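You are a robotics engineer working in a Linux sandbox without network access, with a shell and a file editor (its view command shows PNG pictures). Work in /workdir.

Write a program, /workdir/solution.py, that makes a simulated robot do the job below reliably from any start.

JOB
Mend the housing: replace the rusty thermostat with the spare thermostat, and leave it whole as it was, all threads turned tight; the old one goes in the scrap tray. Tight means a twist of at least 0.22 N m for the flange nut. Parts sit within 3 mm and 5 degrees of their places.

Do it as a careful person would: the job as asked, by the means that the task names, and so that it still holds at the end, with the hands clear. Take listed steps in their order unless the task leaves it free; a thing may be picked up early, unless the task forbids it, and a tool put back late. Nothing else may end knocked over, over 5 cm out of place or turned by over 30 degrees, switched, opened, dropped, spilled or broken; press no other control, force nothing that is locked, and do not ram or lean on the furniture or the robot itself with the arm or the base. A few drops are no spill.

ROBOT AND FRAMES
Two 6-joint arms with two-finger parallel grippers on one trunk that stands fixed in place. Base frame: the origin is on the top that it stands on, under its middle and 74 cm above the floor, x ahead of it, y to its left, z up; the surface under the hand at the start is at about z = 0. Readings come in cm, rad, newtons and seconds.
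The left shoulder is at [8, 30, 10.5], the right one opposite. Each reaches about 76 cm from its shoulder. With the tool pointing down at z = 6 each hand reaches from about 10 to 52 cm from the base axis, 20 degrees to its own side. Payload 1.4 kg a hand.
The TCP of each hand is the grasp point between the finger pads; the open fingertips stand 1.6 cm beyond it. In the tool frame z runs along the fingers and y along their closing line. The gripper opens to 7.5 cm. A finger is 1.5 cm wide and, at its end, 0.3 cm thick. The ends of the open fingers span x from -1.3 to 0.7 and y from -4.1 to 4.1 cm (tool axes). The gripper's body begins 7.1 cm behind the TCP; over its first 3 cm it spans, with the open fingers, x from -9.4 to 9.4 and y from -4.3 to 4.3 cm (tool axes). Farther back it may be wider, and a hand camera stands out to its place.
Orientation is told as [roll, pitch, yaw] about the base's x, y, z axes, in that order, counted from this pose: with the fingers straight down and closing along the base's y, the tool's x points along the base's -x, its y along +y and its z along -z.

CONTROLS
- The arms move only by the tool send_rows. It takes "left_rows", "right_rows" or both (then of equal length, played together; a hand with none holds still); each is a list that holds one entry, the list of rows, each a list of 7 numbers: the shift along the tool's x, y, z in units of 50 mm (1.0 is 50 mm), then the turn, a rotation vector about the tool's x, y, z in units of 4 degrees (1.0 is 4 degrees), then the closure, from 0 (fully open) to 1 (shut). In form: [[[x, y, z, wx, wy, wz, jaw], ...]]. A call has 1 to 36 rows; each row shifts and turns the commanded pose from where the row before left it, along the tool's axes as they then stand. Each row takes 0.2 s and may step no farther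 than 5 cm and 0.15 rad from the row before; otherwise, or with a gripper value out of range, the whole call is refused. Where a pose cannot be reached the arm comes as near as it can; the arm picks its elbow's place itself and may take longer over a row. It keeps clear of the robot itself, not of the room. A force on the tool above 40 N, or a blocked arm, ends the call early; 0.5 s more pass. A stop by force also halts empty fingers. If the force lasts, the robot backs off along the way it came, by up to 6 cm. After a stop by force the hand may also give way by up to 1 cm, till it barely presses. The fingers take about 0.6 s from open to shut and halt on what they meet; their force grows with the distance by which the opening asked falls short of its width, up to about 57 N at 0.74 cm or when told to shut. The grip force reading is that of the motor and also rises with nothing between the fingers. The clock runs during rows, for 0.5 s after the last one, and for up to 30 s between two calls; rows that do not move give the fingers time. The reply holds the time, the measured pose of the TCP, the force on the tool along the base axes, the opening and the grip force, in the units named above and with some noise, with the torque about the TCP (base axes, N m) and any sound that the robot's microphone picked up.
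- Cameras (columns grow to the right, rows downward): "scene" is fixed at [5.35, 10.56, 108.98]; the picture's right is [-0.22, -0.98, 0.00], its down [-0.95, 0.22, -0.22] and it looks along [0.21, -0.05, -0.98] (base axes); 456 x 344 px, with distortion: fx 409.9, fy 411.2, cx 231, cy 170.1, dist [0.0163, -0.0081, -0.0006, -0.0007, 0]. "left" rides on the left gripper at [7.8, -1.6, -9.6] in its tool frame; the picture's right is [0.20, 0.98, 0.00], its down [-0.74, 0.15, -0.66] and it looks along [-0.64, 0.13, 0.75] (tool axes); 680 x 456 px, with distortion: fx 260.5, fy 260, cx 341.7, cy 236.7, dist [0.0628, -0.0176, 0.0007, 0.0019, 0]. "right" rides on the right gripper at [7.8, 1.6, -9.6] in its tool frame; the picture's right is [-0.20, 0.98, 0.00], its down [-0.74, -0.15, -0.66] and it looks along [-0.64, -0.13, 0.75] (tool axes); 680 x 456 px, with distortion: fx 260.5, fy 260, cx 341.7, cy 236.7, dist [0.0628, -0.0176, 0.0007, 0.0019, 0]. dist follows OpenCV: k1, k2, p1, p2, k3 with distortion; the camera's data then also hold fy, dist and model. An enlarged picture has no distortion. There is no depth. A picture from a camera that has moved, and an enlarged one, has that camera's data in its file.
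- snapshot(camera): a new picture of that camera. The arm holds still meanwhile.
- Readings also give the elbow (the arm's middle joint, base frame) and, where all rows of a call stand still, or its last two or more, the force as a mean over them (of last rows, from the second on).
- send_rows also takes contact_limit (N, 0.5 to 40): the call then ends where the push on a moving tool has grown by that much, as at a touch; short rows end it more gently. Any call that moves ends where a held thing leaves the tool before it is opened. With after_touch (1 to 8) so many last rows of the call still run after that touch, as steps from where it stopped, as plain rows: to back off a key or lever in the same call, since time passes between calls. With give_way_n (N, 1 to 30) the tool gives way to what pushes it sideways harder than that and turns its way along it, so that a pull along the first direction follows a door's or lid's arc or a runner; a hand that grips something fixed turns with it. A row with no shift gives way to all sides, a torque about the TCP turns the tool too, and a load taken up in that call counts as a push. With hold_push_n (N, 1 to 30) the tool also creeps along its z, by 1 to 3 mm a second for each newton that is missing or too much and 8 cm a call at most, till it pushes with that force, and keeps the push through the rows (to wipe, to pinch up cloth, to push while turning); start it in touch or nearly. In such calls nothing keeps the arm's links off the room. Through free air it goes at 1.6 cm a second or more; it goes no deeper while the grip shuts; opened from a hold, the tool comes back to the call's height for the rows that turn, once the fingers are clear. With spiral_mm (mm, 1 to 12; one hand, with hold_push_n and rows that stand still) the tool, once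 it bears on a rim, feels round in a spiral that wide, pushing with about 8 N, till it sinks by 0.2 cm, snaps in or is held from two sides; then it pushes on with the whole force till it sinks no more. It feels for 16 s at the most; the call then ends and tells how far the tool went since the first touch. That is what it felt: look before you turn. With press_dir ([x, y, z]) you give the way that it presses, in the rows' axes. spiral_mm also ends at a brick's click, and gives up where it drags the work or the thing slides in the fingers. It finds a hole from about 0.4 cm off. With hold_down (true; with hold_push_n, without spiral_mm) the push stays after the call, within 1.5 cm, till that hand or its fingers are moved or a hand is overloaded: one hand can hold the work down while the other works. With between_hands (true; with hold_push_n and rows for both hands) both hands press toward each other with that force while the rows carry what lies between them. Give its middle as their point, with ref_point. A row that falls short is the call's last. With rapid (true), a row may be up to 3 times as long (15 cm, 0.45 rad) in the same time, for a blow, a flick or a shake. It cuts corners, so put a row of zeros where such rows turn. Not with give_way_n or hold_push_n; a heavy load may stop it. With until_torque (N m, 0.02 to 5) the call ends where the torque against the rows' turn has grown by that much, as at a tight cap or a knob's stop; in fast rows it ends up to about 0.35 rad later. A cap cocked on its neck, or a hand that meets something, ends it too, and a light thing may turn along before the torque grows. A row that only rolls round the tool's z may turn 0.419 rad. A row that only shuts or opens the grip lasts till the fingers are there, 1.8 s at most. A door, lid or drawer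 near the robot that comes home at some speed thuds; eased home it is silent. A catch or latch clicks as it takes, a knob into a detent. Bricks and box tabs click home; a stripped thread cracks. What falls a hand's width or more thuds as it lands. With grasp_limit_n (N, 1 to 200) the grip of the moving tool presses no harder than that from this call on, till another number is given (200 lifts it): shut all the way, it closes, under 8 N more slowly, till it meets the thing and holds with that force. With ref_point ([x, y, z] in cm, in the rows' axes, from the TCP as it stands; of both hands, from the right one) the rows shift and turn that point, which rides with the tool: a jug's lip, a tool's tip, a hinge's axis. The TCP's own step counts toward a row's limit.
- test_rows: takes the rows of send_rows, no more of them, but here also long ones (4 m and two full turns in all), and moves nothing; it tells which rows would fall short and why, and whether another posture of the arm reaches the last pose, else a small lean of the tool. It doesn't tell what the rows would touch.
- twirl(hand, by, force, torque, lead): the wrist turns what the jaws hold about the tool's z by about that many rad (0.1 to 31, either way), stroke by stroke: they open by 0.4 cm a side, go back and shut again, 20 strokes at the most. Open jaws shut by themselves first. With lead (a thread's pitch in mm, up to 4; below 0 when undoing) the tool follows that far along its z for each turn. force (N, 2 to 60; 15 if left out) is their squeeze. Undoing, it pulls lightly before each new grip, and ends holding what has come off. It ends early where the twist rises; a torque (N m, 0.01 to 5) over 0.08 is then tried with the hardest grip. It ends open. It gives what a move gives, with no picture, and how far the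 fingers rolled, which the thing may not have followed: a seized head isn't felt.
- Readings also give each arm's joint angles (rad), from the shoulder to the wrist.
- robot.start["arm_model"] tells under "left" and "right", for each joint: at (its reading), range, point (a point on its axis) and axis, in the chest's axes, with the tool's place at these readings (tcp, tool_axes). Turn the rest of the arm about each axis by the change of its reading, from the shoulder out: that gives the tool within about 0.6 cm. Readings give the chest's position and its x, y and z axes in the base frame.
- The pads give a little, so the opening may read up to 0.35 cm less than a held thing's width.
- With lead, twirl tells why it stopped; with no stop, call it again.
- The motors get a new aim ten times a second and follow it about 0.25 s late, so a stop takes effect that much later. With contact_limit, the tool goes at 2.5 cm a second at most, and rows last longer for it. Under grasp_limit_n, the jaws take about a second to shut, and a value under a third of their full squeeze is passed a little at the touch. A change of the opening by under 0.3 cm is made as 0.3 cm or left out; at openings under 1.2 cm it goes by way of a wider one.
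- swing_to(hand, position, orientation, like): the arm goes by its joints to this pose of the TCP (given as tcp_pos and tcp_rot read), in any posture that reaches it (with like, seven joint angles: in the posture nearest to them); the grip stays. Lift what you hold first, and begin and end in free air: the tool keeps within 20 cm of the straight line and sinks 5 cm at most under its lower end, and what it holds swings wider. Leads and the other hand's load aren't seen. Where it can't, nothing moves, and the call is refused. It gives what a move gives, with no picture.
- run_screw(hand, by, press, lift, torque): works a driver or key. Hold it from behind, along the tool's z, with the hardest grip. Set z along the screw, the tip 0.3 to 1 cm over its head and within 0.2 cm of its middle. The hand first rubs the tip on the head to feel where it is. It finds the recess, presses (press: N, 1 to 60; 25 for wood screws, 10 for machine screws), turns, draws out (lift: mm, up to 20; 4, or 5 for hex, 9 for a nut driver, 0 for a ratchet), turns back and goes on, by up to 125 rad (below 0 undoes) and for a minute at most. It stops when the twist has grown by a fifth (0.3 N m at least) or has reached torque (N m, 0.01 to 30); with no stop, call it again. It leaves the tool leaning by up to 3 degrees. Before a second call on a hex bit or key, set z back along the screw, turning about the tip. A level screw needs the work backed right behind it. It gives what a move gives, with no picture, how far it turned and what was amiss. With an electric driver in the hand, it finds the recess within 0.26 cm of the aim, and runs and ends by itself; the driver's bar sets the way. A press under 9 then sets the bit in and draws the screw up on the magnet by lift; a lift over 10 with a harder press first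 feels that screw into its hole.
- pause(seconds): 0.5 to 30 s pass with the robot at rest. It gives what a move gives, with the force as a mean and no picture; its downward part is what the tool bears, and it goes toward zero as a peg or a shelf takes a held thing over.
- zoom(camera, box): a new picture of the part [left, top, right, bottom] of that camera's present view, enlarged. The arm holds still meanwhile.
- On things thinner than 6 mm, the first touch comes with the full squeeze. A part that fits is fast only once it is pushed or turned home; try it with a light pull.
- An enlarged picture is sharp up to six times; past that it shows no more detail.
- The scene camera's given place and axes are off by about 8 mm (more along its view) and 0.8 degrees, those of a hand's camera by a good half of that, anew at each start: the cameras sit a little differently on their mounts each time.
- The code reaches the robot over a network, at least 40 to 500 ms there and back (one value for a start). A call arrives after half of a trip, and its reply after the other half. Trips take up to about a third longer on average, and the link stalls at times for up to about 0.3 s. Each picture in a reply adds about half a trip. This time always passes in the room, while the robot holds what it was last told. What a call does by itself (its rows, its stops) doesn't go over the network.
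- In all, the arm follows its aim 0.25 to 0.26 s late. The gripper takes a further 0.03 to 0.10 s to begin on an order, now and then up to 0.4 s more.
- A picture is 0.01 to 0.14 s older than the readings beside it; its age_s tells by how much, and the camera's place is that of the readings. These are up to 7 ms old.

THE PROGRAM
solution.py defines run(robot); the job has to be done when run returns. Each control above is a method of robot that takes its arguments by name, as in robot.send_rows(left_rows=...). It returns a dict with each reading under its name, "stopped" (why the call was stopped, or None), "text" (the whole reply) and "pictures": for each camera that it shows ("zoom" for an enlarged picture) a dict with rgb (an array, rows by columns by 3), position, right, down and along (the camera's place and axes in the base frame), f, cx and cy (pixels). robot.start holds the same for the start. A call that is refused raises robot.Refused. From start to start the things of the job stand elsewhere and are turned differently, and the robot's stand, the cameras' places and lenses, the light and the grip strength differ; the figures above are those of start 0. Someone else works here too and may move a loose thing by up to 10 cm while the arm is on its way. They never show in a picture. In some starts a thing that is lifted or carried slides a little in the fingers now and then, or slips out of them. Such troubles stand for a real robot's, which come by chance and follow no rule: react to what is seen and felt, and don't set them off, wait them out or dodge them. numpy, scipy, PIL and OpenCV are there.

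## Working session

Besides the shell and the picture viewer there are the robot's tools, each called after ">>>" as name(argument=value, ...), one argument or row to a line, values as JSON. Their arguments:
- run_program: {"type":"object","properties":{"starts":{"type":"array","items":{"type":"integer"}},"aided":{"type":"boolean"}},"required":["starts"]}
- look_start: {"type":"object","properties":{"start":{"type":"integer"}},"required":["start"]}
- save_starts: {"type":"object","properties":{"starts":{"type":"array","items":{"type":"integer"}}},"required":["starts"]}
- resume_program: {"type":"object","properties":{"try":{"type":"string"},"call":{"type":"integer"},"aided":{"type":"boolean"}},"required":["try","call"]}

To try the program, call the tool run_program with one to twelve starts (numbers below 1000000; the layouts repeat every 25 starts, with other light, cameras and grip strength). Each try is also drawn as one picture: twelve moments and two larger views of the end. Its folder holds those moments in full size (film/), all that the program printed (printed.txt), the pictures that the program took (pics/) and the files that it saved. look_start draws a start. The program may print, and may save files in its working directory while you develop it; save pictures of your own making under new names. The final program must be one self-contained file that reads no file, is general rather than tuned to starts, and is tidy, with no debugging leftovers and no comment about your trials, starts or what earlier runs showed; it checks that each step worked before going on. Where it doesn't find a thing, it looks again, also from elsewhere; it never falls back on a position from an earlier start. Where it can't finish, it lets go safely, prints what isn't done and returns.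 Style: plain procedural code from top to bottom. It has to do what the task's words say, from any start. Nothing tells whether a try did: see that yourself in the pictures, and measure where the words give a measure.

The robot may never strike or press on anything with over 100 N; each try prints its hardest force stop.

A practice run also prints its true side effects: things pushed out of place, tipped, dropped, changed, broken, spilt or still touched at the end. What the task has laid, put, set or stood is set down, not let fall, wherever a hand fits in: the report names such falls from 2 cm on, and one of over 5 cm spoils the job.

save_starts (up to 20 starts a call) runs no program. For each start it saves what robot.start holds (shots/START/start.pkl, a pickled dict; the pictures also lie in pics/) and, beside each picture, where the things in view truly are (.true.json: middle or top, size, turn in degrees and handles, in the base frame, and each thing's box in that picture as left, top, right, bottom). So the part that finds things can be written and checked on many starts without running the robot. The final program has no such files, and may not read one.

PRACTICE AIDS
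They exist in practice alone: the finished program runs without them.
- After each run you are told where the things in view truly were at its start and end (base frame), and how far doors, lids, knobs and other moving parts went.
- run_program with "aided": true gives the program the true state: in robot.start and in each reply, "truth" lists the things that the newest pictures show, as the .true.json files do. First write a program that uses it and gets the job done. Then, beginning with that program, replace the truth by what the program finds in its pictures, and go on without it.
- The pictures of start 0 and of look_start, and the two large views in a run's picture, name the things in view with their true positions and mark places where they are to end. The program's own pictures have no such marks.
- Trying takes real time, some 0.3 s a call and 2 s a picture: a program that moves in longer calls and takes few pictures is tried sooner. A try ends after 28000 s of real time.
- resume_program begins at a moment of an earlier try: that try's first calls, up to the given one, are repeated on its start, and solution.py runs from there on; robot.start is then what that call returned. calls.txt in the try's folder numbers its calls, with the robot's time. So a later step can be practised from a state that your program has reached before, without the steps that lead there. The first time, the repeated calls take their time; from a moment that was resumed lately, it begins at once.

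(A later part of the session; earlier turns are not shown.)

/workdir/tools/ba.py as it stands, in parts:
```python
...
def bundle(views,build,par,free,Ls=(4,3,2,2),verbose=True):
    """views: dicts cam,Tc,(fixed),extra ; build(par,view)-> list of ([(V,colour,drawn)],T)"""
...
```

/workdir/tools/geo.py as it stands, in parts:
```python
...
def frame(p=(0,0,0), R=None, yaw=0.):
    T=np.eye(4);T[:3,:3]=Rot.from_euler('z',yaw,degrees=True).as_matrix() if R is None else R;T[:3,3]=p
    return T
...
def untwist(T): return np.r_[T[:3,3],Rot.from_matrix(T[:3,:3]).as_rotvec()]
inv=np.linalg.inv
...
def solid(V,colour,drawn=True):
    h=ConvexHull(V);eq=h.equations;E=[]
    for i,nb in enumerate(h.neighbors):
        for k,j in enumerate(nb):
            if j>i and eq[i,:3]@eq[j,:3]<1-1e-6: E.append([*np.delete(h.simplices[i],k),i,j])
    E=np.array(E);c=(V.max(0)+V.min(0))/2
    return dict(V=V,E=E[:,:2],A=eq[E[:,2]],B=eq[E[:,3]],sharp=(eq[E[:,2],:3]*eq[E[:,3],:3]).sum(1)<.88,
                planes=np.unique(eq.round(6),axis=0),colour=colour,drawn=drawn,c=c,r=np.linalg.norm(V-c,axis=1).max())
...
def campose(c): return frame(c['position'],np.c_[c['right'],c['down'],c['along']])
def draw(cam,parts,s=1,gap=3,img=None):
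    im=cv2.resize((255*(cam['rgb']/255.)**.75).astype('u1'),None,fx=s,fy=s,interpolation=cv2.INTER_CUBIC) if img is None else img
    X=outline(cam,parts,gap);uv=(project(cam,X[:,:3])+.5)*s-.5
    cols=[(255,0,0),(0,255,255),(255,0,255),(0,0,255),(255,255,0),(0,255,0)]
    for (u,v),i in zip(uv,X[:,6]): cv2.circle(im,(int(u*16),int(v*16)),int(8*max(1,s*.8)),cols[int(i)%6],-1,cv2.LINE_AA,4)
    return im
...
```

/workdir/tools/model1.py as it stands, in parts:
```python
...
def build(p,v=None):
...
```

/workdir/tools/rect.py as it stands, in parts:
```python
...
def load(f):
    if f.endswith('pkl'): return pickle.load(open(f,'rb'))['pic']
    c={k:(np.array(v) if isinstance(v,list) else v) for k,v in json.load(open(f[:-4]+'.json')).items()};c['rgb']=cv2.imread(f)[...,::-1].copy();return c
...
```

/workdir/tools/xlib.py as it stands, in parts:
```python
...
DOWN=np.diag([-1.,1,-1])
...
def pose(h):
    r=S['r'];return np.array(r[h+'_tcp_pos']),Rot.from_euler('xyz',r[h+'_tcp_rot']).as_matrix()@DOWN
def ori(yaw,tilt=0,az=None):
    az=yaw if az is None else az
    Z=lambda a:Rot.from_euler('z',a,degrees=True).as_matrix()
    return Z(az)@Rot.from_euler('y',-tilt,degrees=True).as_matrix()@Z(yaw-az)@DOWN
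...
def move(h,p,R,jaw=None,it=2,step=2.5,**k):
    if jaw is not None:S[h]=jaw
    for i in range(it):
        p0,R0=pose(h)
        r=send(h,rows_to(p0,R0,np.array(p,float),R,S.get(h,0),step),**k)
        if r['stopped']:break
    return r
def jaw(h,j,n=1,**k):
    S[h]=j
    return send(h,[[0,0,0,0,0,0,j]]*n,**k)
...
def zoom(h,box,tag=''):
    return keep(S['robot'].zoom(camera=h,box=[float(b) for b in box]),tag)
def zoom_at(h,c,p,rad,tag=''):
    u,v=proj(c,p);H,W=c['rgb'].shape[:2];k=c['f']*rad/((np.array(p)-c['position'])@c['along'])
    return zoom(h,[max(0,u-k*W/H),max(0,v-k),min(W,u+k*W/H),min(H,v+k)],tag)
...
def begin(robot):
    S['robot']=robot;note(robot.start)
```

View /workdir/v/a.png

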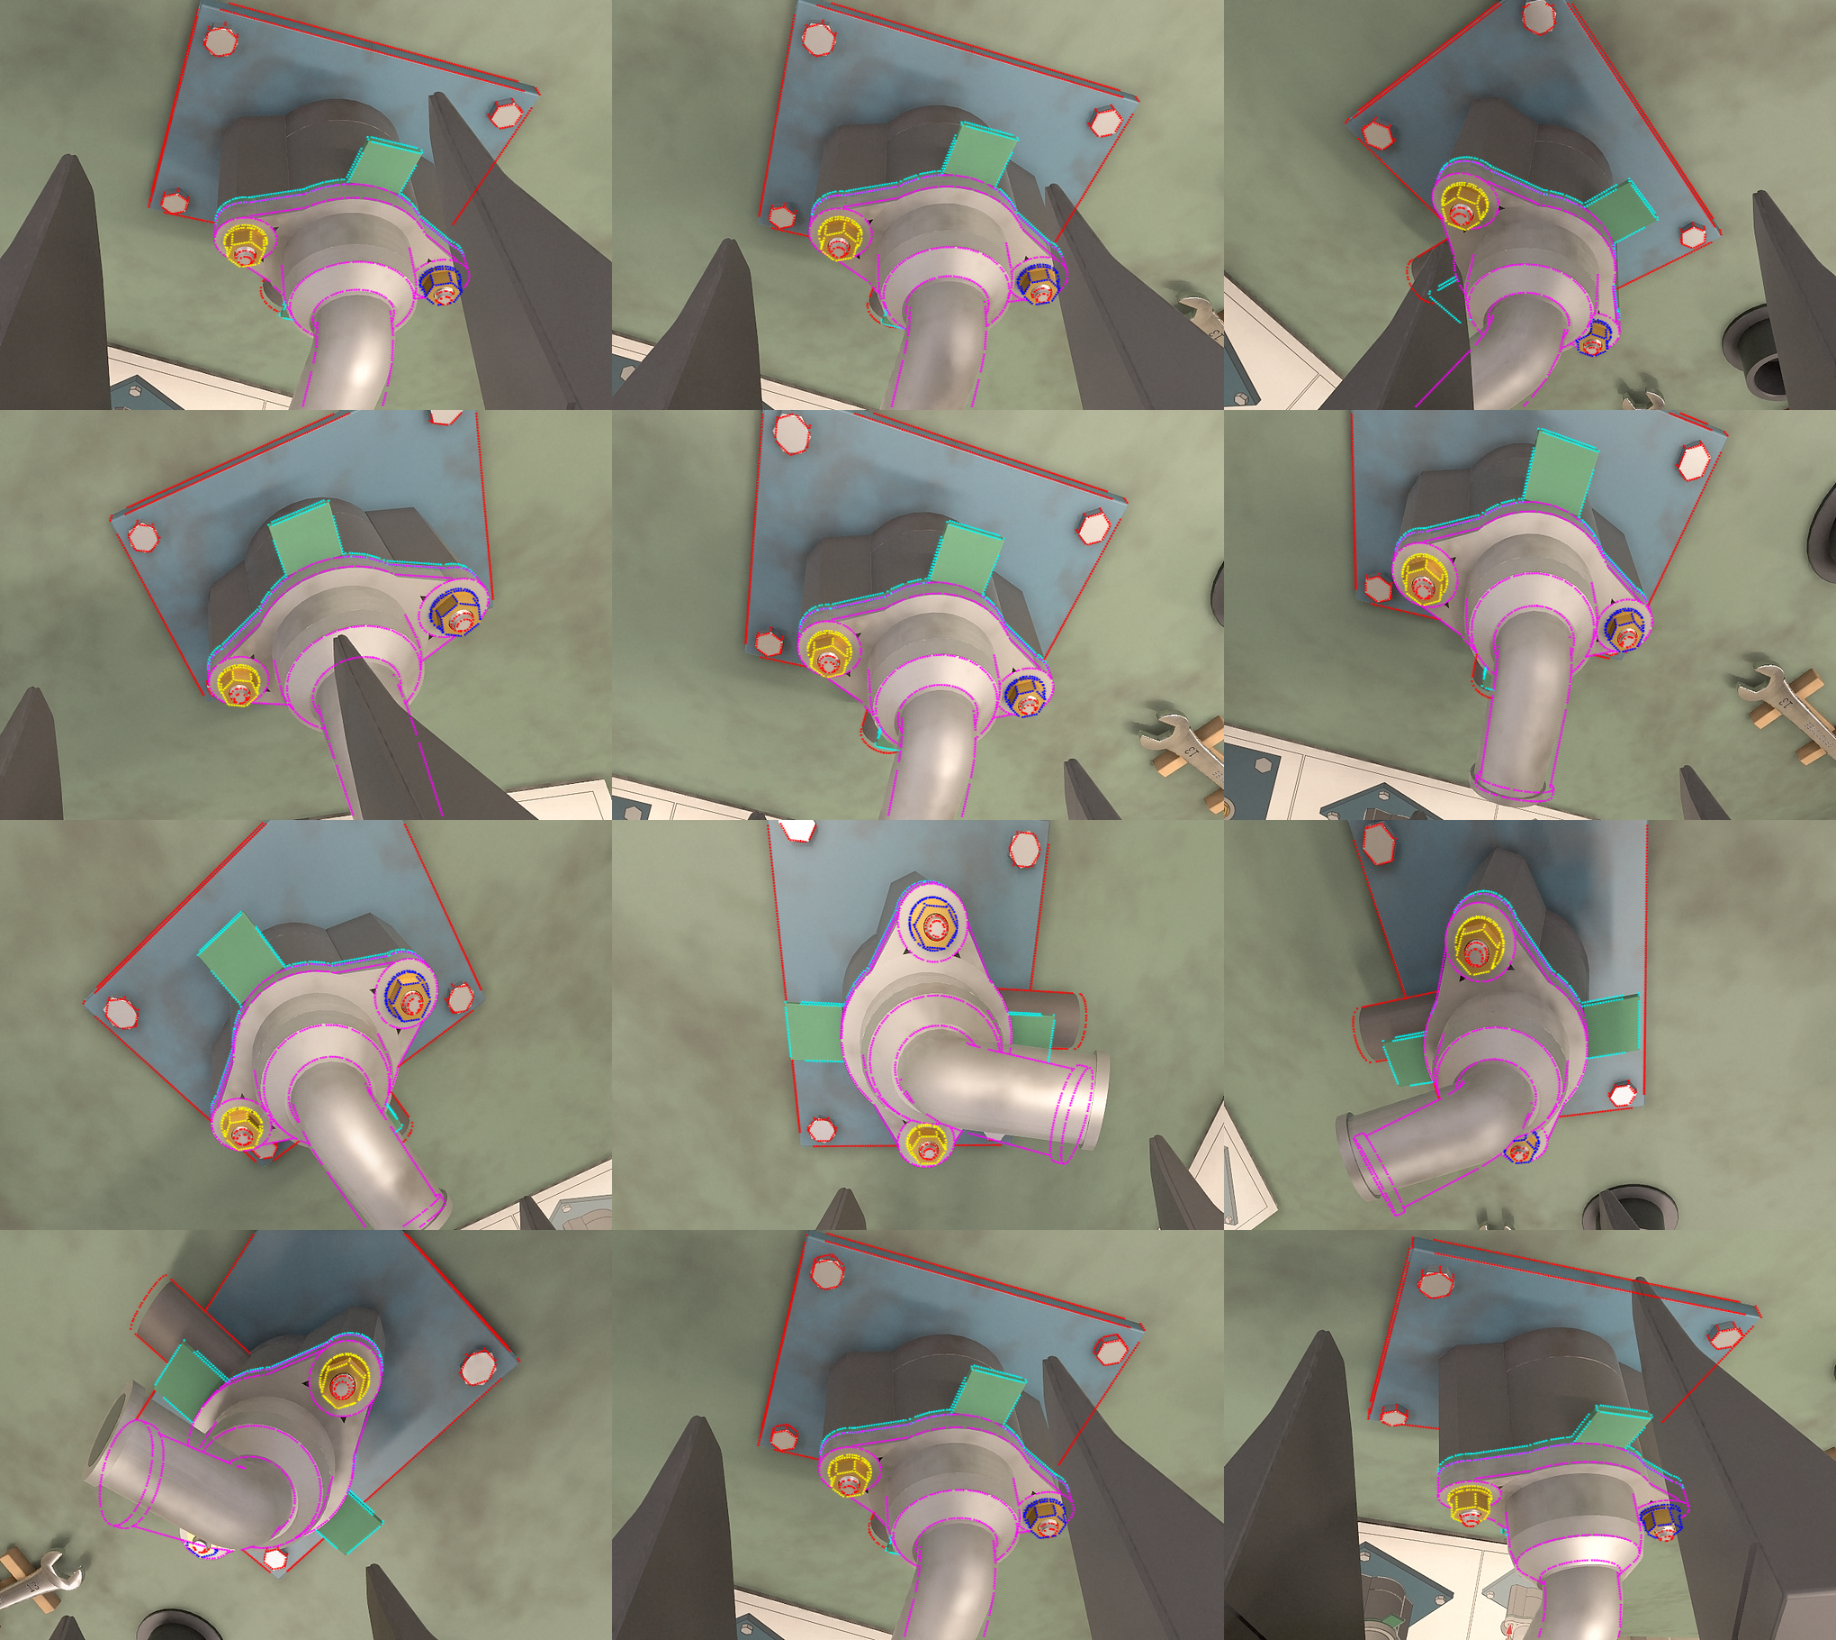

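```bash
cd /workdir; cat > t2.py <<'E'
import sys,pickle,time;sys.path.insert(0,'tools')
from ba import *;from model1 import *
views=pickle.load(open('v/views.pkl','rb'))
PAR.update(ang=60,pl=4.0,bz0=10.6,bend=2.4,b0=.5,b1=.2,b2=.3,b3=.4,ix=7.6,n0=.05,n1=.05)
free=[k for k in PAR if k not in('sy','g0')]
bundle(views,build,PAR,['ang','pl','bz0','bend'],Ls=(20,14,10,8))
bundle(views,build,PAR,free,Ls=(8,6,6,5,4,4,3,3,2,2,2))
parts=[([solid(*s) for s in ss],T) for ss,T in build(PAR)]
ims=[]
for v in views:
    Tc,T0=v['Tc'],v['T0'];e=untwist(inv(T0)@Tc)
    print(v['k'],round(v['q'],2),np.round(Tc[:3,3]-T0[:3,3],2),np.round(np.degrees(T0[:3,:3]@e[3:]),2))
    if v['k'] in(33,37,46,28):ims.append(draw(v['cam'],[(s,inv(Tc)@T) for s,T in parts],1.3,5)[:590,:880])
pickle.dump(PAR,open('v/par1.pkl','wb'))
pickle.dump([{**v,'cam':{a:b for a,b in v['cam'].items() if a!='g'}} for v in views],open('v/views2.pkl','wb'))
cv2.imwrite('v/a.png',np.vstack([np.hstack(ims[i:i+2]) for i in (0,2)])[...,::-1])
E
time python3 t2.py
```

```text
L 20 q 0.502
L 14 q 0.493
L 10 q 0.503
L 8 q 0.515
{'px': 6.0, 'py': 8.0, 'pz': 0.8, 'bx': 4.8, 'by': 6.8, 'br': 0.72, 'bz': 1.3, 'b0': 0.5, 'b1': 0.2, 'b2': 0.3, 'b3': 0.4, 'R': 3.4, 'ear': 1.25, 'wx0': 2.3, 'wy0': 2.45, 'wx1': 1.15, 'wy1': 4.65, 'tab': 1.1, 'tx': 5.4, 'g0': 6.6, 'g1': 6.9, 'fz': 7.7, 'ez': 7.8, 'sy': 4.3, 'd0': 2.65, 'd1': 2.6, 'dz1': 9.5, 'd2': 2.4, 'dz2': 10.1, 'd3': 1.55, 'dz3': 10.7, 'pr': 1.4, 'nr': 0.85, 'nz0': 7.95, 'nh': 0.75, 'nz1': 8.6, 'n0': 0.05, 'n1': 0.05, 'sr': 0.38, 'sz0': 8.75, 'sr1': 0.25, 'sz1': 8.95, 'bend': 0.12, 'bz0': 11.692, 'ang': 64.209, 'pl': 5.387, 'lr': 1.55, 'lw': 0.35, 'ir': 1.3, 'iz': 3.3, 'ix': 7.6}
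L 8 q 0.52
L 6 q 0.691
L 6 q 0.743
L 5 q 0.764
L 4 q 0.772
L 4 q 0.777
L 3 q 0.784
L 3 q 0.785
L 2 q 0.792
L 2 q 0.796
L 2 q 0.796
{'px': 5.966, 'py': 7.992, 'pz': 0.74, 'bx': 4.804, 'by': 6.802, 'br': 0.73, 'bz': 1.281, 'b0': 0.363, 'b1': -0.065, 'b2': 0.065, 'b3': 0.628, 'R': 3.407, 'ear': 1.255, 'wx0': 2.267, 'wy0': 2.433, 'wx1': 1.058, 'wy1': 4.601, 'tab': 1.086, 'tx': 5.396, 'g0': 6.6, 'g1': 6.888, 'fz': 7.783, 'ez': 7.79, 'sy': 4.3, 'd0': 2.691, 'd1': 2.704, 'dz1': 9.483, 'd2': 2.503, 'dz2': 10.185, 'd3': 1.702, 'dz3': 10.887, 'pr': 1.502, 'nr': 0.853, 'nz0': 7.924, 'nh': 0.754, 'nz1': 8.572, 'n0': -0.003, 'n1': 0.0, 'sr': 0.393, 'sz0': 8.628, 'sr1': 0.299, 'sz1': 8.896, 'bend': 1.277, 'bz0': 10.968, 'ang': 72.453, 'pl': 4.399, 'lr': 1.659, 'lw': 0.401, 'ir': 1.294, 'iz': 3.215, 'ix': 7.488}
11 0.71 [-1.24  0.57  0.13] [-0.33 -0.22 -6.27]
12 0.83 [-1.25  0.43  0.14] [-0.09 -0.12 -6.21]
13 0.81 [-1.27  0.45  0.15] [-0.14 -0.13 -6.25]
14 0.71 [-1.24  0.47  0.14] [-0.11 -0.15 -6.15]
15 0.82 [-1.25  0.44  0.19] [-0.09 -0.06 -6.19]
16 0.82 [-1.25  0.45  0.18] [-0.12 -0.06 -6.21]
17 0.62 [-1.55 -0.6   0.27] [-0.1   0.48 -5.97]
18 0.8 [-1.68 -0.61  0.18] [ 0.02  0.17 -6.2 ]
19 0.83 [-1.67 -0.62  0.17] [ 0.02  0.2  -6.17]
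20 0.74 [-0.37  1.04  0.13] [-0.55 -0.22 -5.97]
21 0.86 [-0.35  1.03  0.16] [-0.57 -0.07 -5.97]
22 0.85 [-0.35  1.05  0.15] [-0.59 -0.05 -6.01]
23 0.76 [-1.39  0.35  0.06] [ 0.75  0.63 -6.03]
24 0.87 [-1.34  0.35  0.06] [ 0.72  0.78 -6.07]
25 0.89 [-1.35  0.35  0.04] [ 0.69  0.77 -6.08]
26 0.72 [-1.36  0.35  0.05] [ 0.95  0.99 -5.88]
27 0.85 [-1.36  0.32  0.05] [ 0.99  1.02 -5.91]
28 0.86 [-1.35  0.32  0.02] [ 0.97  1.02 -5.9 ]
29 0.73 [-0.14  1.01  0.41] [ 0.42  1.17 -5.96]
30 0.84 [-0.16  0.98  0.36] [ 0.45  1.09 -5.92]
31 0.83 [-0.15  0.99  0.34] [ 0.41  1.12 -5.95]
32 0.77 [0.95 0.5  0.45] [ 0.24  1.41 -5.74]
33 0.84 [1.01 0.5  0.4 ] [ 0.17  1.5  -5.73]
34 0.84 [1.   0.51 0.38] [ 0.17  1.45 -5.8 ]
35 0.81 [-1.52 -1.3  -0.28] [ 1.33  1.69 -5.68]
36 0.87 [-1.53 -1.29 -0.27] [ 1.27  1.67 -5.78]
37 0.88 [-1.52 -1.3  -0.27] [ 1.28  1.68 -5.79]
38 0.75 [-0.58 -2.13 -0.37] [ 1.15  2.09 -5.44]
39 0.8 [-0.53 -2.13 -0.4 ] [ 1.18  2.17 -5.42]
40 0.82 [-0.53 -2.11 -0.39] [ 1.1   2.16 -5.44]
41 0.71 [-1.32  0.5   0.15] [-0.37 -0.12 -5.86]
42 0.83 [-1.32  0.46  0.19] [-0.23 -0.04 -5.94]
43 0.81 [-1.33  0.44  0.18] [-0.2  -0.06 -5.93]
44 0.65 [-1.34  0.47  0.02] [ 0.52  0.46 -6.01]
45 0.75 [-1.33  0.4   0.06] [ 0.6   0.62 -5.92]
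46 0.73 [-1.36  0.42  0.07] [ 0.54  0.64 -6.01]
real	0m25.458s
user	0m42.677s
sys	0m0.684s
```

View /workdir/v/a.png

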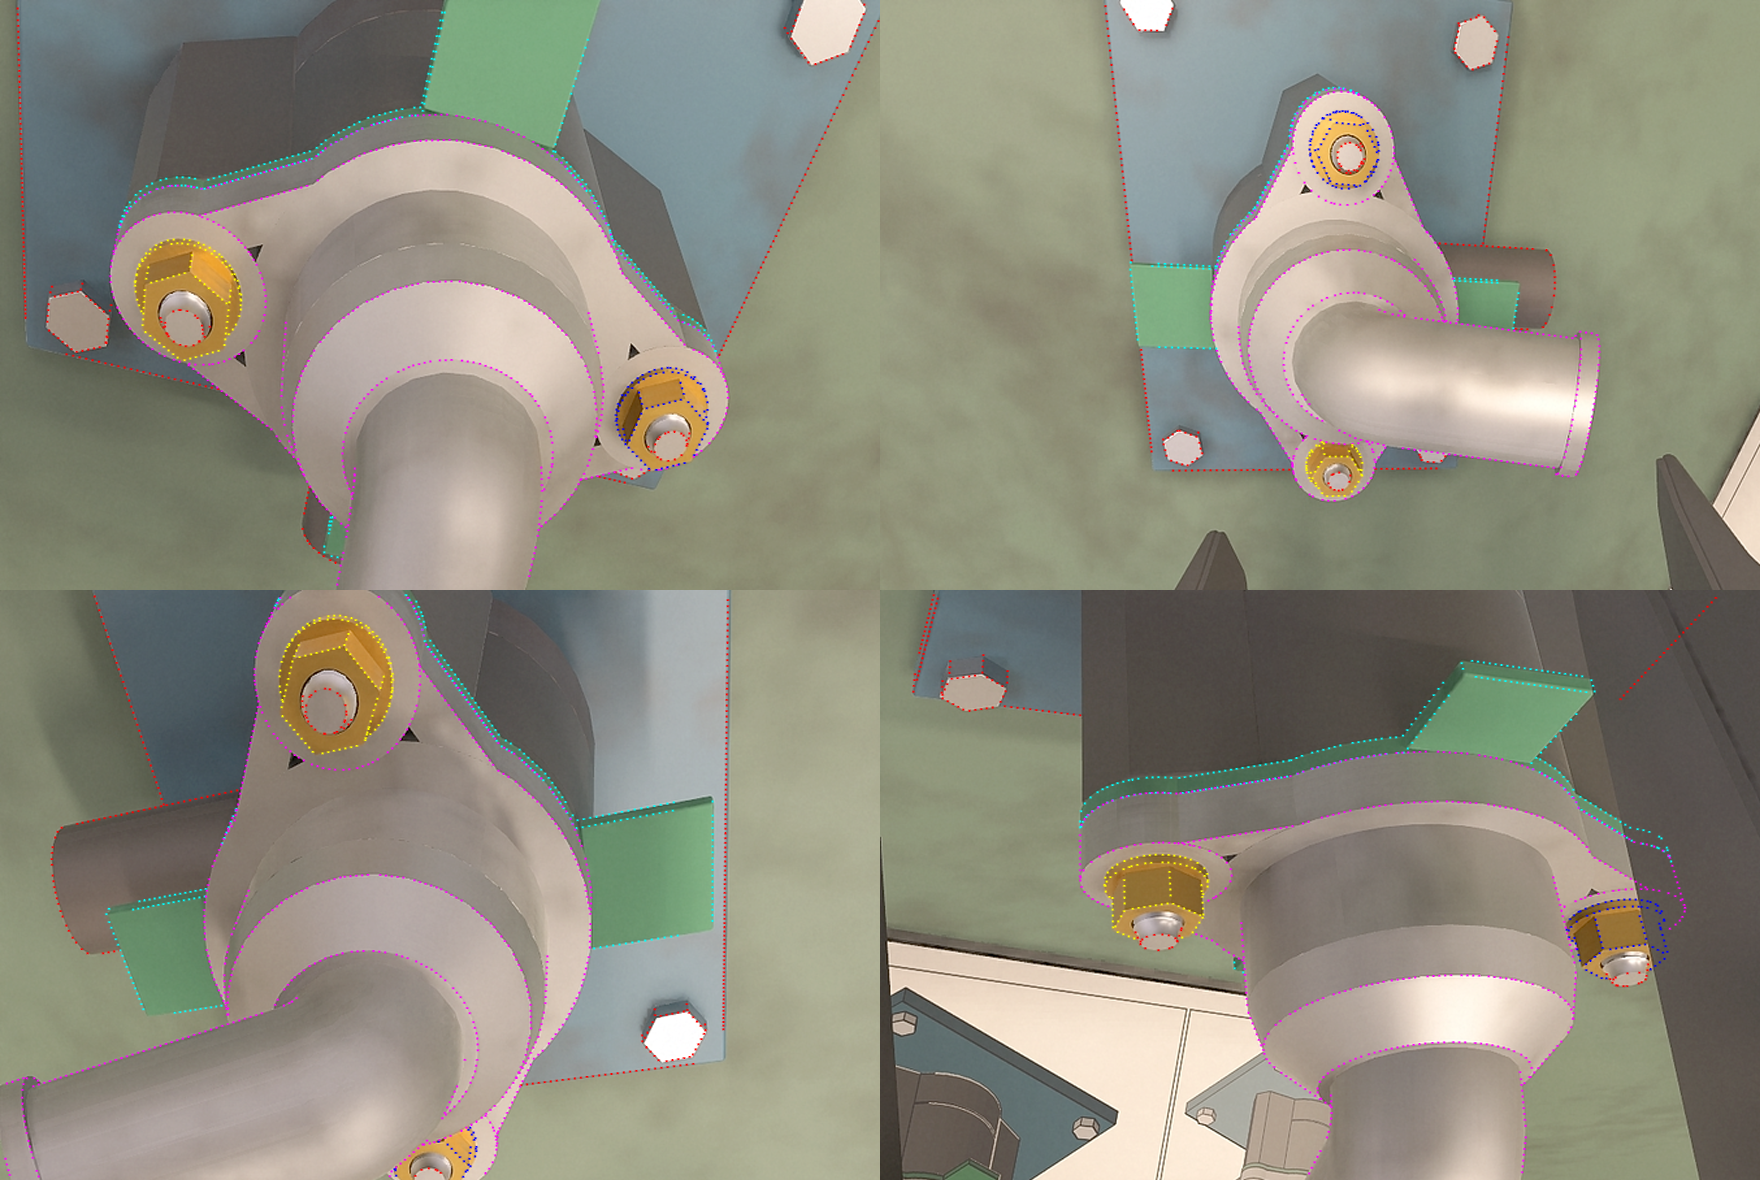

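```bash
cd /workdir; cat > x1.py <<'E'
def run(robot):
    begin(robot)
    T={t['name']:t for t in robot.start['truth']}
    H=np.array(T['green gasket']['centre'])*[1,1,0];Z=np.array([0,0,1.])
    for h,sg in(('right',-1),('left',1)):
        move(h,[30,30*sg,14],ori(0,0),it=1)
        for j in (0,.45,.8,1):
            jaw(h,j,3);zoom(h,[130,150,570,445],h+' jaw');zoom(h,[240,150,440,284],h+' jaw')
        jaw(h,0)
    h='right';B=np.array([6,-30,0.])
    az=np.degrees(np.arctan2(*(H-B)[1::-1]));u=(H-B)/np.linalg.norm(H-B);v=np.array([-u[1],u[0],0])
    A=B+u*22
    move(h,B+[22,0,17],ori(0),it=1)
    for p,yaw,tilt in [(A+17*Z,az,0),(A+17*Z+2*v,az,0),(A+17*Z,az,0),(A+17*Z,az+15,0),(A+17*Z,az,0),(A+17*Z,az-15,0),(A+17*Z,az,0),(H-5*u+20*Z,az,20),(H+20*Z,az-50,20),(H+20*Z,az-95,20),(H+20*Z,az-50,20),(H+20*Z,az+60,20),(H+20*Z,az+100,20),(H+20*Z,az+60,20),(H-5*u+20*Z,az,20),(A+17*Z,az,0),(A+10*Z-2*u,az,10)]:
        move(h,p,ori(yaw,tilt,az),it=1)
        p,R=pose(h);c=dict(robot.start['pictures'][h]);p0=np.array(robot.start[h+'_tcp_pos']);R0=Rot.from_euler('xyz',robot.start[h+'_tcp_rot']).as_matrix()@DOWN
        c['position']=p+R@R0.T@(c['position']-p0)
        for k in('right','down','along'):c[k]=R@R0.T@c[k]
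        zoom_at(h,c,H+5*Z,11,'h')
E
cat tools/xlib.py x1.py > solution.py
```

```text
(no output)
```

>>> run_program(
  starts=[0,1,3,5,8,11,12,21],
  aided=true,
)

```text
start 0: the program ran to its end; ended at 53 s after 63 calls; force stops 0; side effects: none; picture: runs/009_start0/film.png
truly, at the start (base frame, cm): spare thermostat middle [15.3, -3.8, 2.5], turned 83.0 degrees; green gasket middle [34.0, -11.0, 6.8], turned -90.0 degrees; outlet elbow middle [35.1, -11.0, 10.9], turned -90.0 degrees; flange nut middle [34.0, -6.7, 8.2], turned -90.0 degrees; flange nut middle [34.0, -15.3, 8.2], turned -90.0 degrees; scrap top [26.8, 20.5, 0.4], turned -83.0 degrees; gasket rest middle [26.0, -31.0, 0.6], turned -90.0 degrees; scrap tray middle [26.8, 20.5, 1.1], turned -83.0 degrees; bench spanner middle [41.5, 13.3, 1.4], turned -112.0 degrees; spanner rest middle [41.5, 13.3, 0.6], turned -112.0 degrees; leaflet middle [62.8, -19.5, 13.3], turned -100.0 degrees; thermostat holder middle [29.0, 7.0, 1.7], turned -90.0 degrees
truly, at the end (base frame, cm): spare thermostat middle [15.3, -3.8, 2.5], turned 83.0 degrees; green gasket middle [34.0, -11.0, 6.8], turned -90.0 degrees; outlet elbow middle [35.1, -11.0, 10.9], turned -90.0 degrees; flange nut middle [34.0, -6.7, 8.2], turned -90.0 degrees; flange nut middle [34.0, -15.3, 8.2], turned -90.0 degrees; scrap top [26.8, 20.5, 0.4], turned -83.0 degrees; gasket rest middle [26.0, -31.0, 0.6], turned -90.0 degrees; scrap tray middle [26.8, 20.5, 1.1], turned -83.0 degrees; bench spanner middle [41.5, 13.3, 1.4], turned -112.0 degrees; spanner rest middle [41.5, 13.3, 0.6], turned -112.0 degrees; thermostat holder middle [29.0, 7.0, 1.7], turned -90.0 degrees; leaflet middle [62.8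, -19.5, 13.3], turned -100.0 degrees

start 1: the program ran to its end; ended at 45 s after 63 calls; force stops 0; side effects: none; picture: runs/009_start1/film.png
truly, at the start (base frame, cm): spare thermostat middle [21.2, -9.1, 2.5], turned -1.0 degrees; green gasket middle [34.0, -11.0, 6.8], turned -90.0 degrees; outlet elbow middle [35.1, -11.0, 10.9], turned -90.0 degrees; flange nut middle [34.0, -15.3, 8.2], turned -90.0 degrees; scrap top [26.3, 20.5, 0.4], turned -112.0 degrees; gasket rest middle [26.0, -31.0, 0.6], turned -90.0 degrees; scrap tray middle [26.3, 20.5, 1.1], turned -112.0 degrees; bench spanner middle [43.7, 11.4, 1.4], turned -112.0 degrees; spanner rest middle [43.7, 11.4, 0.6], turned -112.0 degrees; thermostat holder middle [29.0, 7.0, 1.7], turned -90.0 degrees; leaflet middle [66.6, -16.8, 13.3], turned -98.0 degrees
truly, at the end (base frame, cm): spare thermostat middle [21.2, -9.1, 2.5], turned -1.0 degrees; green gasket middle [34.0, -11.0, 6.8], turned -90.0 degrees; outlet elbow middle [35.1, -11.0, 10.9], turned -90.0 degrees; flange nut middle [34.0, -6.7, 8.2], turned -90.0 degrees; flange nut middle [34.0, -15.3, 8.2], turned -90.0 degrees; scrap top [26.3, 20.5, 0.4], turned -112.0 degrees; gasket rest middle [26.0, -31.0, 0.6], turned -90.0 degrees; scrap tray middle [26.3, 20.5, 1.1], turned -112.0 degrees; thermostat holder middle [29.0, 7.0, 1.7], turned -90.0 degrees; bench spanner middle [43.7, 11.4, 1.4], turned -112.0 degrees; spanner rest middle [43.7, 11.4, 0.6], turned -112.0 degrees; leaflet middle [66.6, -16.8, 13.3], turned -98.0 degrees

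start 3: the program ran to its end; ended at 59 s after 63 calls; force stops 0; side effects: none; picture: runs/009_start3/film.png
truly, at the start (base frame, cm): spare thermostat middle [14.8, -3.4, 2.5], turned 93.0 degrees; green gasket middle [34.0, -16.0, 6.8], turned -90.0 degrees; outlet elbow middle [35.1, -16.0, 10.9], turned -90.0 degrees; flange nut middle [34.0, -11.7, 8.2], turned -90.0 degrees; flange nut middle [34.0, -20.3, 8.2], turned -90.0 degrees; scrap top [27.6, 22.2, 0.4], turned -72.0 degrees; scrap tray middle [27.6, 22.2, 1.1], turned -72.0 degrees; bench spanner middle [49.9, -5.1, 1.4], turned -74.0 degrees; spanner rest middle [49.9, -5.1, 0.6], turned -74.0 degrees; thermostat holder middle [29.0, 2.0, 1.7], turned -90.0 degrees; leaflet middle [68.6, -8.9, 13.3], turned -87.0 degrees
truly, at the end (base frame, cm): spare thermostat middle [14.8, -3.4, 2.5], turned 93.0 degrees; green gasket middle [34.0, -16.0, 6.8], turned -90.0 degrees; outlet elbow middle [35.1, -16.0, 10.9], turned -90.0 degrees; flange nut middle [34.0, -11.7, 8.2], turned -90.0 degrees; flange nut middle [34.0, -20.3, 8.2], turned -90.0 degrees; scrap top [27.6, 22.2, 0.4], turned -72.0 degrees; scrap tray middle [27.6, 22.2, 1.1], turned -72.0 degrees; gasket rest middle [26.0, -36.0, 0.6], turned -90.0 degrees; thermostat holder middle [29.0, 2.0, 1.7], turned -90.0 degrees; bench spanner middle [49.9, -5.1, 1.4], turned -74.0 degrees; spanner rest middle [49.9, -5.1, 0.6], turned -74.0 degrees

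start 5: the program ran to its end; ended at 68 s after 63 calls; force stops 0; side effects: none; picture: runs/009_start5/film.png
truly, at the start (base frame, cm): spare thermostat middle [18.9, -8.2, 2.5], turned 164.0 degrees; green gasket middle [34.0, -11.0, 6.8], turned -90.0 degrees; outlet elbow middle [35.1, -11.0, 10.9], turned -90.0 degrees; flange nut middle [34.0, -6.7, 8.2], turned -90.0 degrees; flange nut middle [34.0, -15.3, 8.2], turned -90.0 degrees; scrap top [27.3, 21.3, 0.4], turned -89.0 degrees; gasket rest middle [26.0, -31.0, 0.6], turned -90.0 degrees; scrap tray middle [27.3, 21.3, 1.1], turned -89.0 degrees; spanner rest middle [41.8, 9.4, 0.6], turned -62.0 degrees; bench spanner middle [41.8, 9.4, 1.4], turned -62.0 degrees; thermostat holder middle [29.0, 7.0, 1.7], turned -90.0 degrees; leaflet middle [64.1, -6.0, 13.3], turned -102.0 degrees
truly, at the end (base frame, cm): spare thermostat middle [18.9, -8.2, 2.5], turned 164.0 degrees; green gasket middle [34.0, -11.0, 6.8], turned -90.0 degrees; outlet elbow middle [35.1, -11.0, 10.9], turned -90.0 degrees; flange nut middle [34.0, -6.7, 8.2], turned -90.0 degrees; flange nut middle [34.0, -15.3, 8.2], turned -90.0 degrees; scrap top [27.3, 21.3, 0.4], turned -89.0 degrees; gasket rest middle [26.0, -31.0, 0.6], turned -90.0 degrees; scrap tray middle [27.3, 21.3, 1.1], turned -89.0 degrees; thermostat holder middle [29.0, 7.0, 1.7], turned -90.0 degrees; spanner rest middle [41.8, 9.4, 0.6], turned -62.0 degrees; bench spanner middle [41.8, 9.4, 1.4], turned -62.0 degrees; leaflet middle [64.1, -6.0, 13.3], turned -102.0 degrees

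start 8: the program ran to its end; ended at 62 s after 63 calls; force stops 0; side effects: none; picture: runs/009_start8/film.png
truly, at the start (base frame, cm): spare thermostat middle [20.8, -4.8, 2.5], turned -92.0 degrees; green gasket middle [34.0, -11.0, 6.8], turned -90.0 degrees; outlet elbow middle [35.1, -11.0, 10.9], turned -90.0 degrees; flange nut middle [34.0, -6.7, 8.2], turned -90.0 degrees; flange nut middle [34.0, -15.3, 8.2], turned -90.0 degrees; scrap top [28.0, 23.5, 0.4], turned -100.0 degrees; scrap tray middle [28.0, 23.5, 1.1], turned -100.0 degrees; gasket rest middle [26.0, -31.0, 0.6], turned -90.0 degrees; bench spanner middle [39.5, 14.8, 1.4], turned -99.0 degrees; spanner rest middle [39.5, 14.8, 0.6], turned -99.0 degrees; thermostat holder middle [29.0, 7.0, 1.7], turned -90.0 degrees; leaflet middle [61.6, -12.8, 13.3], turned -108.0 degrees
truly, at the end (base frame, cm): spare thermostat middle [20.8, -4.8, 2.5], turned -92.0 degrees; green gasket middle [34.0, -11.0, 6.8], turned -90.0 degrees; outlet elbow middle [35.1, -11.0, 10.9], turned -90.0 degrees; flange nut middle [34.0, -6.7, 8.2], turned -90.0 degrees; flange nut middle [34.0, -15.3, 8.2], turned -90.0 degrees; scrap top [28.0, 23.5, 0.4], turned -100.0 degrees; gasket rest middle [26.0, -31.0, 0.6], turned -90.0 degrees; scrap tray middle [28.0, 23.5, 1.1], turned -100.0 degrees; bench spanner middle [39.5, 14.8, 1.4], turned -99.0 degrees; spanner rest middle [39.5, 14.8, 0.6], turned -99.0 degrees; thermostat holder middle [29.0, 7.0, 1.7], turned -90.0 degrees; leaflet middle [61.6, -12.8, 13.3], turned -108.0 degrees

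start 11: the program ran to its end; ended at 52 s after 63 calls; force stops 0; side effects: none; picture: runs/009_start11/film.png
truly, at the start (base frame, cm): spare thermostat middle [18.6, -8.7, 2.5], turned -7.0 degrees; green gasket middle [34.0, -11.0, 6.8], turned -90.0 degrees; outlet elbow middle [35.1, -11.0, 10.9], turned -90.0 degrees; flange nut middle [34.0, -6.7, 8.2], turned -90.0 degrees; flange nut middle [34.0, -15.3, 8.2], turned -90.0 degrees; scrap top [29.4, 22.7, 0.4], turned -82.0 degrees; scrap tray middle [29.4, 22.7, 1.1], turned -82.0 degrees; gasket rest middle [26.0, -31.0, 0.6], turned -90.0 degrees; bench spanner middle [47.8, 15.1, 1.4], turned -109.0 degrees; spanner rest middle [47.8, 15.1, 0.6], turned -109.0 degrees; thermostat holder middle [29.0, 7.0, 1.7], turned -90.0 degrees; leaflet middle [67.6, -21.1, 13.3], turned -90.0 degrees
truly, at the end (base frame, cm): spare thermostat middle [18.6, -8.7, 2.5], turned -7.0 degrees; green gasket middle [34.0, -11.0, 6.8], turned -90.0 degrees; outlet elbow middle [35.1, -11.0, 10.9], turned -90.0 degrees; flange nut middle [34.0, -6.7, 8.2], turned -90.0 degrees; flange nut middle [34.0, -15.3, 8.2], turned -90.0 degrees; scrap top [29.4, 22.7, 0.4], turned -82.0 degrees; scrap tray middle [29.4, 22.7, 1.1], turned -82.0 degrees; gasket rest middle [26.0, -31.0, 0.6], turned -90.0 degrees; thermostat holder middle [29.0, 7.0, 1.7], turned -90.0 degrees; bench spanner middle [47.8, 15.1, 1.4], turned -109.0 degrees; spanner rest middle [47.8, 15.1, 0.6], turned -109.0 degrees; leaflet middle [67.6, -21.1, 13.3], turned -90.0 degrees

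start 12: the program ran to its end; ended at 45 s after 63 calls; force stops 0; side effects: none; picture: runs/009_start12/film.png
truly, at the start (base frame, cm): spare thermostat middle [19.6, -6.7, 2.5], turned -113.0 degrees; green gasket middle [34.0, -11.0, 6.8], turned -90.0 degrees; outlet elbow middle [35.1, -11.0, 10.9], turned -90.0 degrees; flange nut middle [34.0, -6.7, 8.2], turned -90.0 degrees; flange nut middle [34.0, -15.3, 8.2], turned -90.0 degrees; scrap top [28.0, 20.3, 0.4], turned -106.0 degrees; gasket rest middle [26.0, -31.0, 0.6], turned -90.0 degrees; scrap tray middle [28.0, 20.3, 1.1], turned -106.0 degrees; spanner rest middle [42.4, 10.3, 0.6], turned -71.0 degrees; bench spanner middle [42.4, 10.3, 1.4], turned -71.0 degrees; thermostat holder middle [29.0, 7.0, 1.7], turned -90.0 degrees; leaflet middle [66.4, -4.7, 13.3], turned -82.0 degrees
truly, at the end (base frame, cm): spare thermostat middle [19.6, -6.7, 2.5], turned -113.0 degrees; green gasket middle [34.0, -11.0, 6.8], turned -90.0 degrees; outlet elbow middle [35.1, -11.0, 10.9], turned -90.0 degrees; flange nut middle [34.0, -6.7, 8.2], turned -90.0 degrees; flange nut middle [34.0, -15.3, 8.2], turned -90.0 degrees; scrap top [28.0, 20.3, 0.4], turned -106.0 degrees; gasket rest middle [26.0, -31.0, 0.6], turned -90.0 degrees; scrap tray middle [28.0, 20.3, 1.1], turned -106.0 degrees; thermostat holder middle [29.0, 7.0, 1.7], turned -90.0 degrees; spanner rest middle [42.4, 10.3, 0.6], turned -71.0 degrees; bench spanner middle [42.4, 10.3, 1.4], turned -71.0 degrees

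start 21: the program ran to its end; ended at 50 s after 63 calls; force stops 0; side effects: none; picture: runs/009_start21/film.png
truly, at the start (base frame, cm): spare thermostat middle [22.4, -14.2, 2.5], turned -96.0 degrees; green gasket middle [34.0, -11.0, 6.8], turned -90.0 degrees; outlet elbow middle [35.1, -11.0, 10.9], turned -90.0 degrees; flange nut middle [34.0, -6.7, 8.2], turned -90.0 degrees; flange nut middle [34.0, -15.3, 8.2], turned -90.0 degrees; scrap top [29.1, 21.9, 0.4], turned -62.0 degrees; scrap tray middle [29.1, 21.9, 1.1], turned -62.0 degrees; bench spanner middle [41.8, 16.8, 1.4], turned -93.0 degrees; spanner rest middle [41.8, 16.8, 0.6], turned -93.0 degrees; gasket rest middle [26.0, -31.0, 0.6], turned -90.0 degrees; thermostat holder middle [29.0, 7.0, 1.7], turned -90.0 degrees; leaflet middle [63.9, -11.7, 13.3], turned -72.0 degrees
truly, at the end (base frame, cm): spare thermostat middle [22.4, -14.2, 2.5], turned -96.0 degrees; green gasket middle [34.0, -11.0, 6.8], turned -90.0 degrees; outlet elbow middle [35.1, -11.0, 10.9], turned -90.0 degrees; flange nut middle [34.0, -6.7, 8.2], turned -90.0 degrees; flange nut middle [34.0, -15.3, 8.2], turned -90.0 degrees; scrap top [29.1, 21.9, 0.4], turned -62.0 degrees; gasket rest middle [26.0, -31.0, 0.6], turned -90.0 degrees; scrap tray middle [29.1, 21.9, 1.1], turned -62.0 degrees; bench spanner middle [41.8, 16.8, 1.4], turned -93.0 degrees; spanner rest middle [41.8, 16.8, 0.6], turned -93.0 degrees; thermostat holder middle [29.0, 7.0, 1.7], turned -90.0 degrees; leaflet middle [63.9, -11.7, 13.3], turned -72.0 degrees
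```

```bash
cd /workdir; cat > tools/model2.py <<'E'
from geo import *
DOWN=np.diag([-1.,1,-1])
FP=dict(x0=.7,zt=1.0,xt=-.3,t0=.2,t0b=.2,h1=2.7,t1=.7,t1b=.5,x1=-2.7,h2=7.,t2=2.4,t2b=1.8,x2=-6.5,gap=0.,x0b=.7,xi=.7,xi2=.7,g2=0.3,g2b=.3,g1=0.)
def fingers(p,w):
    out=[]
    for s in(1,-1):
        zt=p['zt'];y=w/2+p['gap']
        a=[(p['x0'],0,zt),(p['x0'],p['t0'],zt),(p['xt'],p['t0b'],zt),(p['xt'],0,zt)]
        b=[(p['xi'],p['g1'],zt-p['h1']),(p['x0'],p['t1'],zt-p['h1']),(p['x1'],p['t1b'],zt-p['h1']),(p['x1'],p['g1'],zt-p['h1'])]
        c=[(p['xi2'],p['g2'],zt-p['h2']),(p['x0b'],p['t2'],zt-p['h2']),(p['x2'],p['t2b'],zt-p['h2']),(p['x2'],p['g2b'],zt-p['h2'])]
        for V in(a+b,b+c):
            V=np.array(V,float);V[:,1]=s*(V[:,1]+y);out.append((V,'dark'))
    return out
def tcp(r,h): return frame(r[h+'_tcp_pos'],Rot.from_euler('xyz',r[h+'_tcp_rot']).as_matrix()@DOWN)
E
cat > t3.py <<'E'
import sys,pickle,time;sys.path.insert(0,'tools')
from ba import *;from model2 import *
ims=[]
for s in (0,1,3,5):
  for k in (2,4,6,12):
    d=pickle.load(open('runs/009_start%d/p%03d.pkl'%(s,k),'rb'));h=d['tag'].split()[0];cam=d['pic'];M=inv(tcp(d['last'],h))@campose(cam);w=d['last'][h+'_width']
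    print(s,k,w,np.round(untwist(M),3))
    ims.append(cv2.resize(draw(cam,[([solid(*x) for x in fingers(FP,w)],inv(M))],1,6)[:450,:680],(459,304)))
cv2.imwrite('v/a.png',np.vstack([np.hstack(ims[i:i+4]) for i in range(0,16,4)])[...,::-1])
E
python3 t3.py
```

```text
0 2 7.5 [ 7.764  1.693 -9.578 -0.517 -0.634  1.691]
0 4 4.1 [ 7.792  1.691 -9.619 -0.516 -0.635  1.692]
0 6 1.5 [ 7.785  1.675 -9.619 -0.517 -0.633  1.691]
0 12 4.1 [ 7.742 -1.734 -9.72  -0.6   -0.491  1.304]
1 2 7.5 [ 7.765  1.586 -9.605 -0.517 -0.633  1.69 ]
1 4 4.09 [ 7.745  1.606 -9.615 -0.517 -0.632  1.691]
1 6 1.51 [ 7.747  1.57  -9.582 -0.517 -0.632  1.691]
1 12 4.09 [ 7.923 -1.724 -9.688 -0.601 -0.49   1.304]
3 2 7.5 [ 7.842  1.523 -9.59  -0.516 -0.634  1.689]
3 4 4.09 [ 7.832  1.543 -9.612 -0.514 -0.634  1.69 ]
3 6 1.5 [ 7.853  1.535 -9.606 -0.515 -0.635  1.689]
3 12 4.09 [ 7.972 -1.543 -9.699 -0.6   -0.491  1.303]
5 2 7.5 [ 7.798  1.554 -9.631 -0.515 -0.632  1.687]
5 4 4.09 [ 7.795  1.561 -9.626 -0.516 -0.633  1.689]
5 6 1.5 [ 7.804  1.555 -9.616 -0.516 -0.633  1.688]
5 12 4.09 [ 7.986 -1.587 -9.686 -0.599 -0.49   1.302]
```

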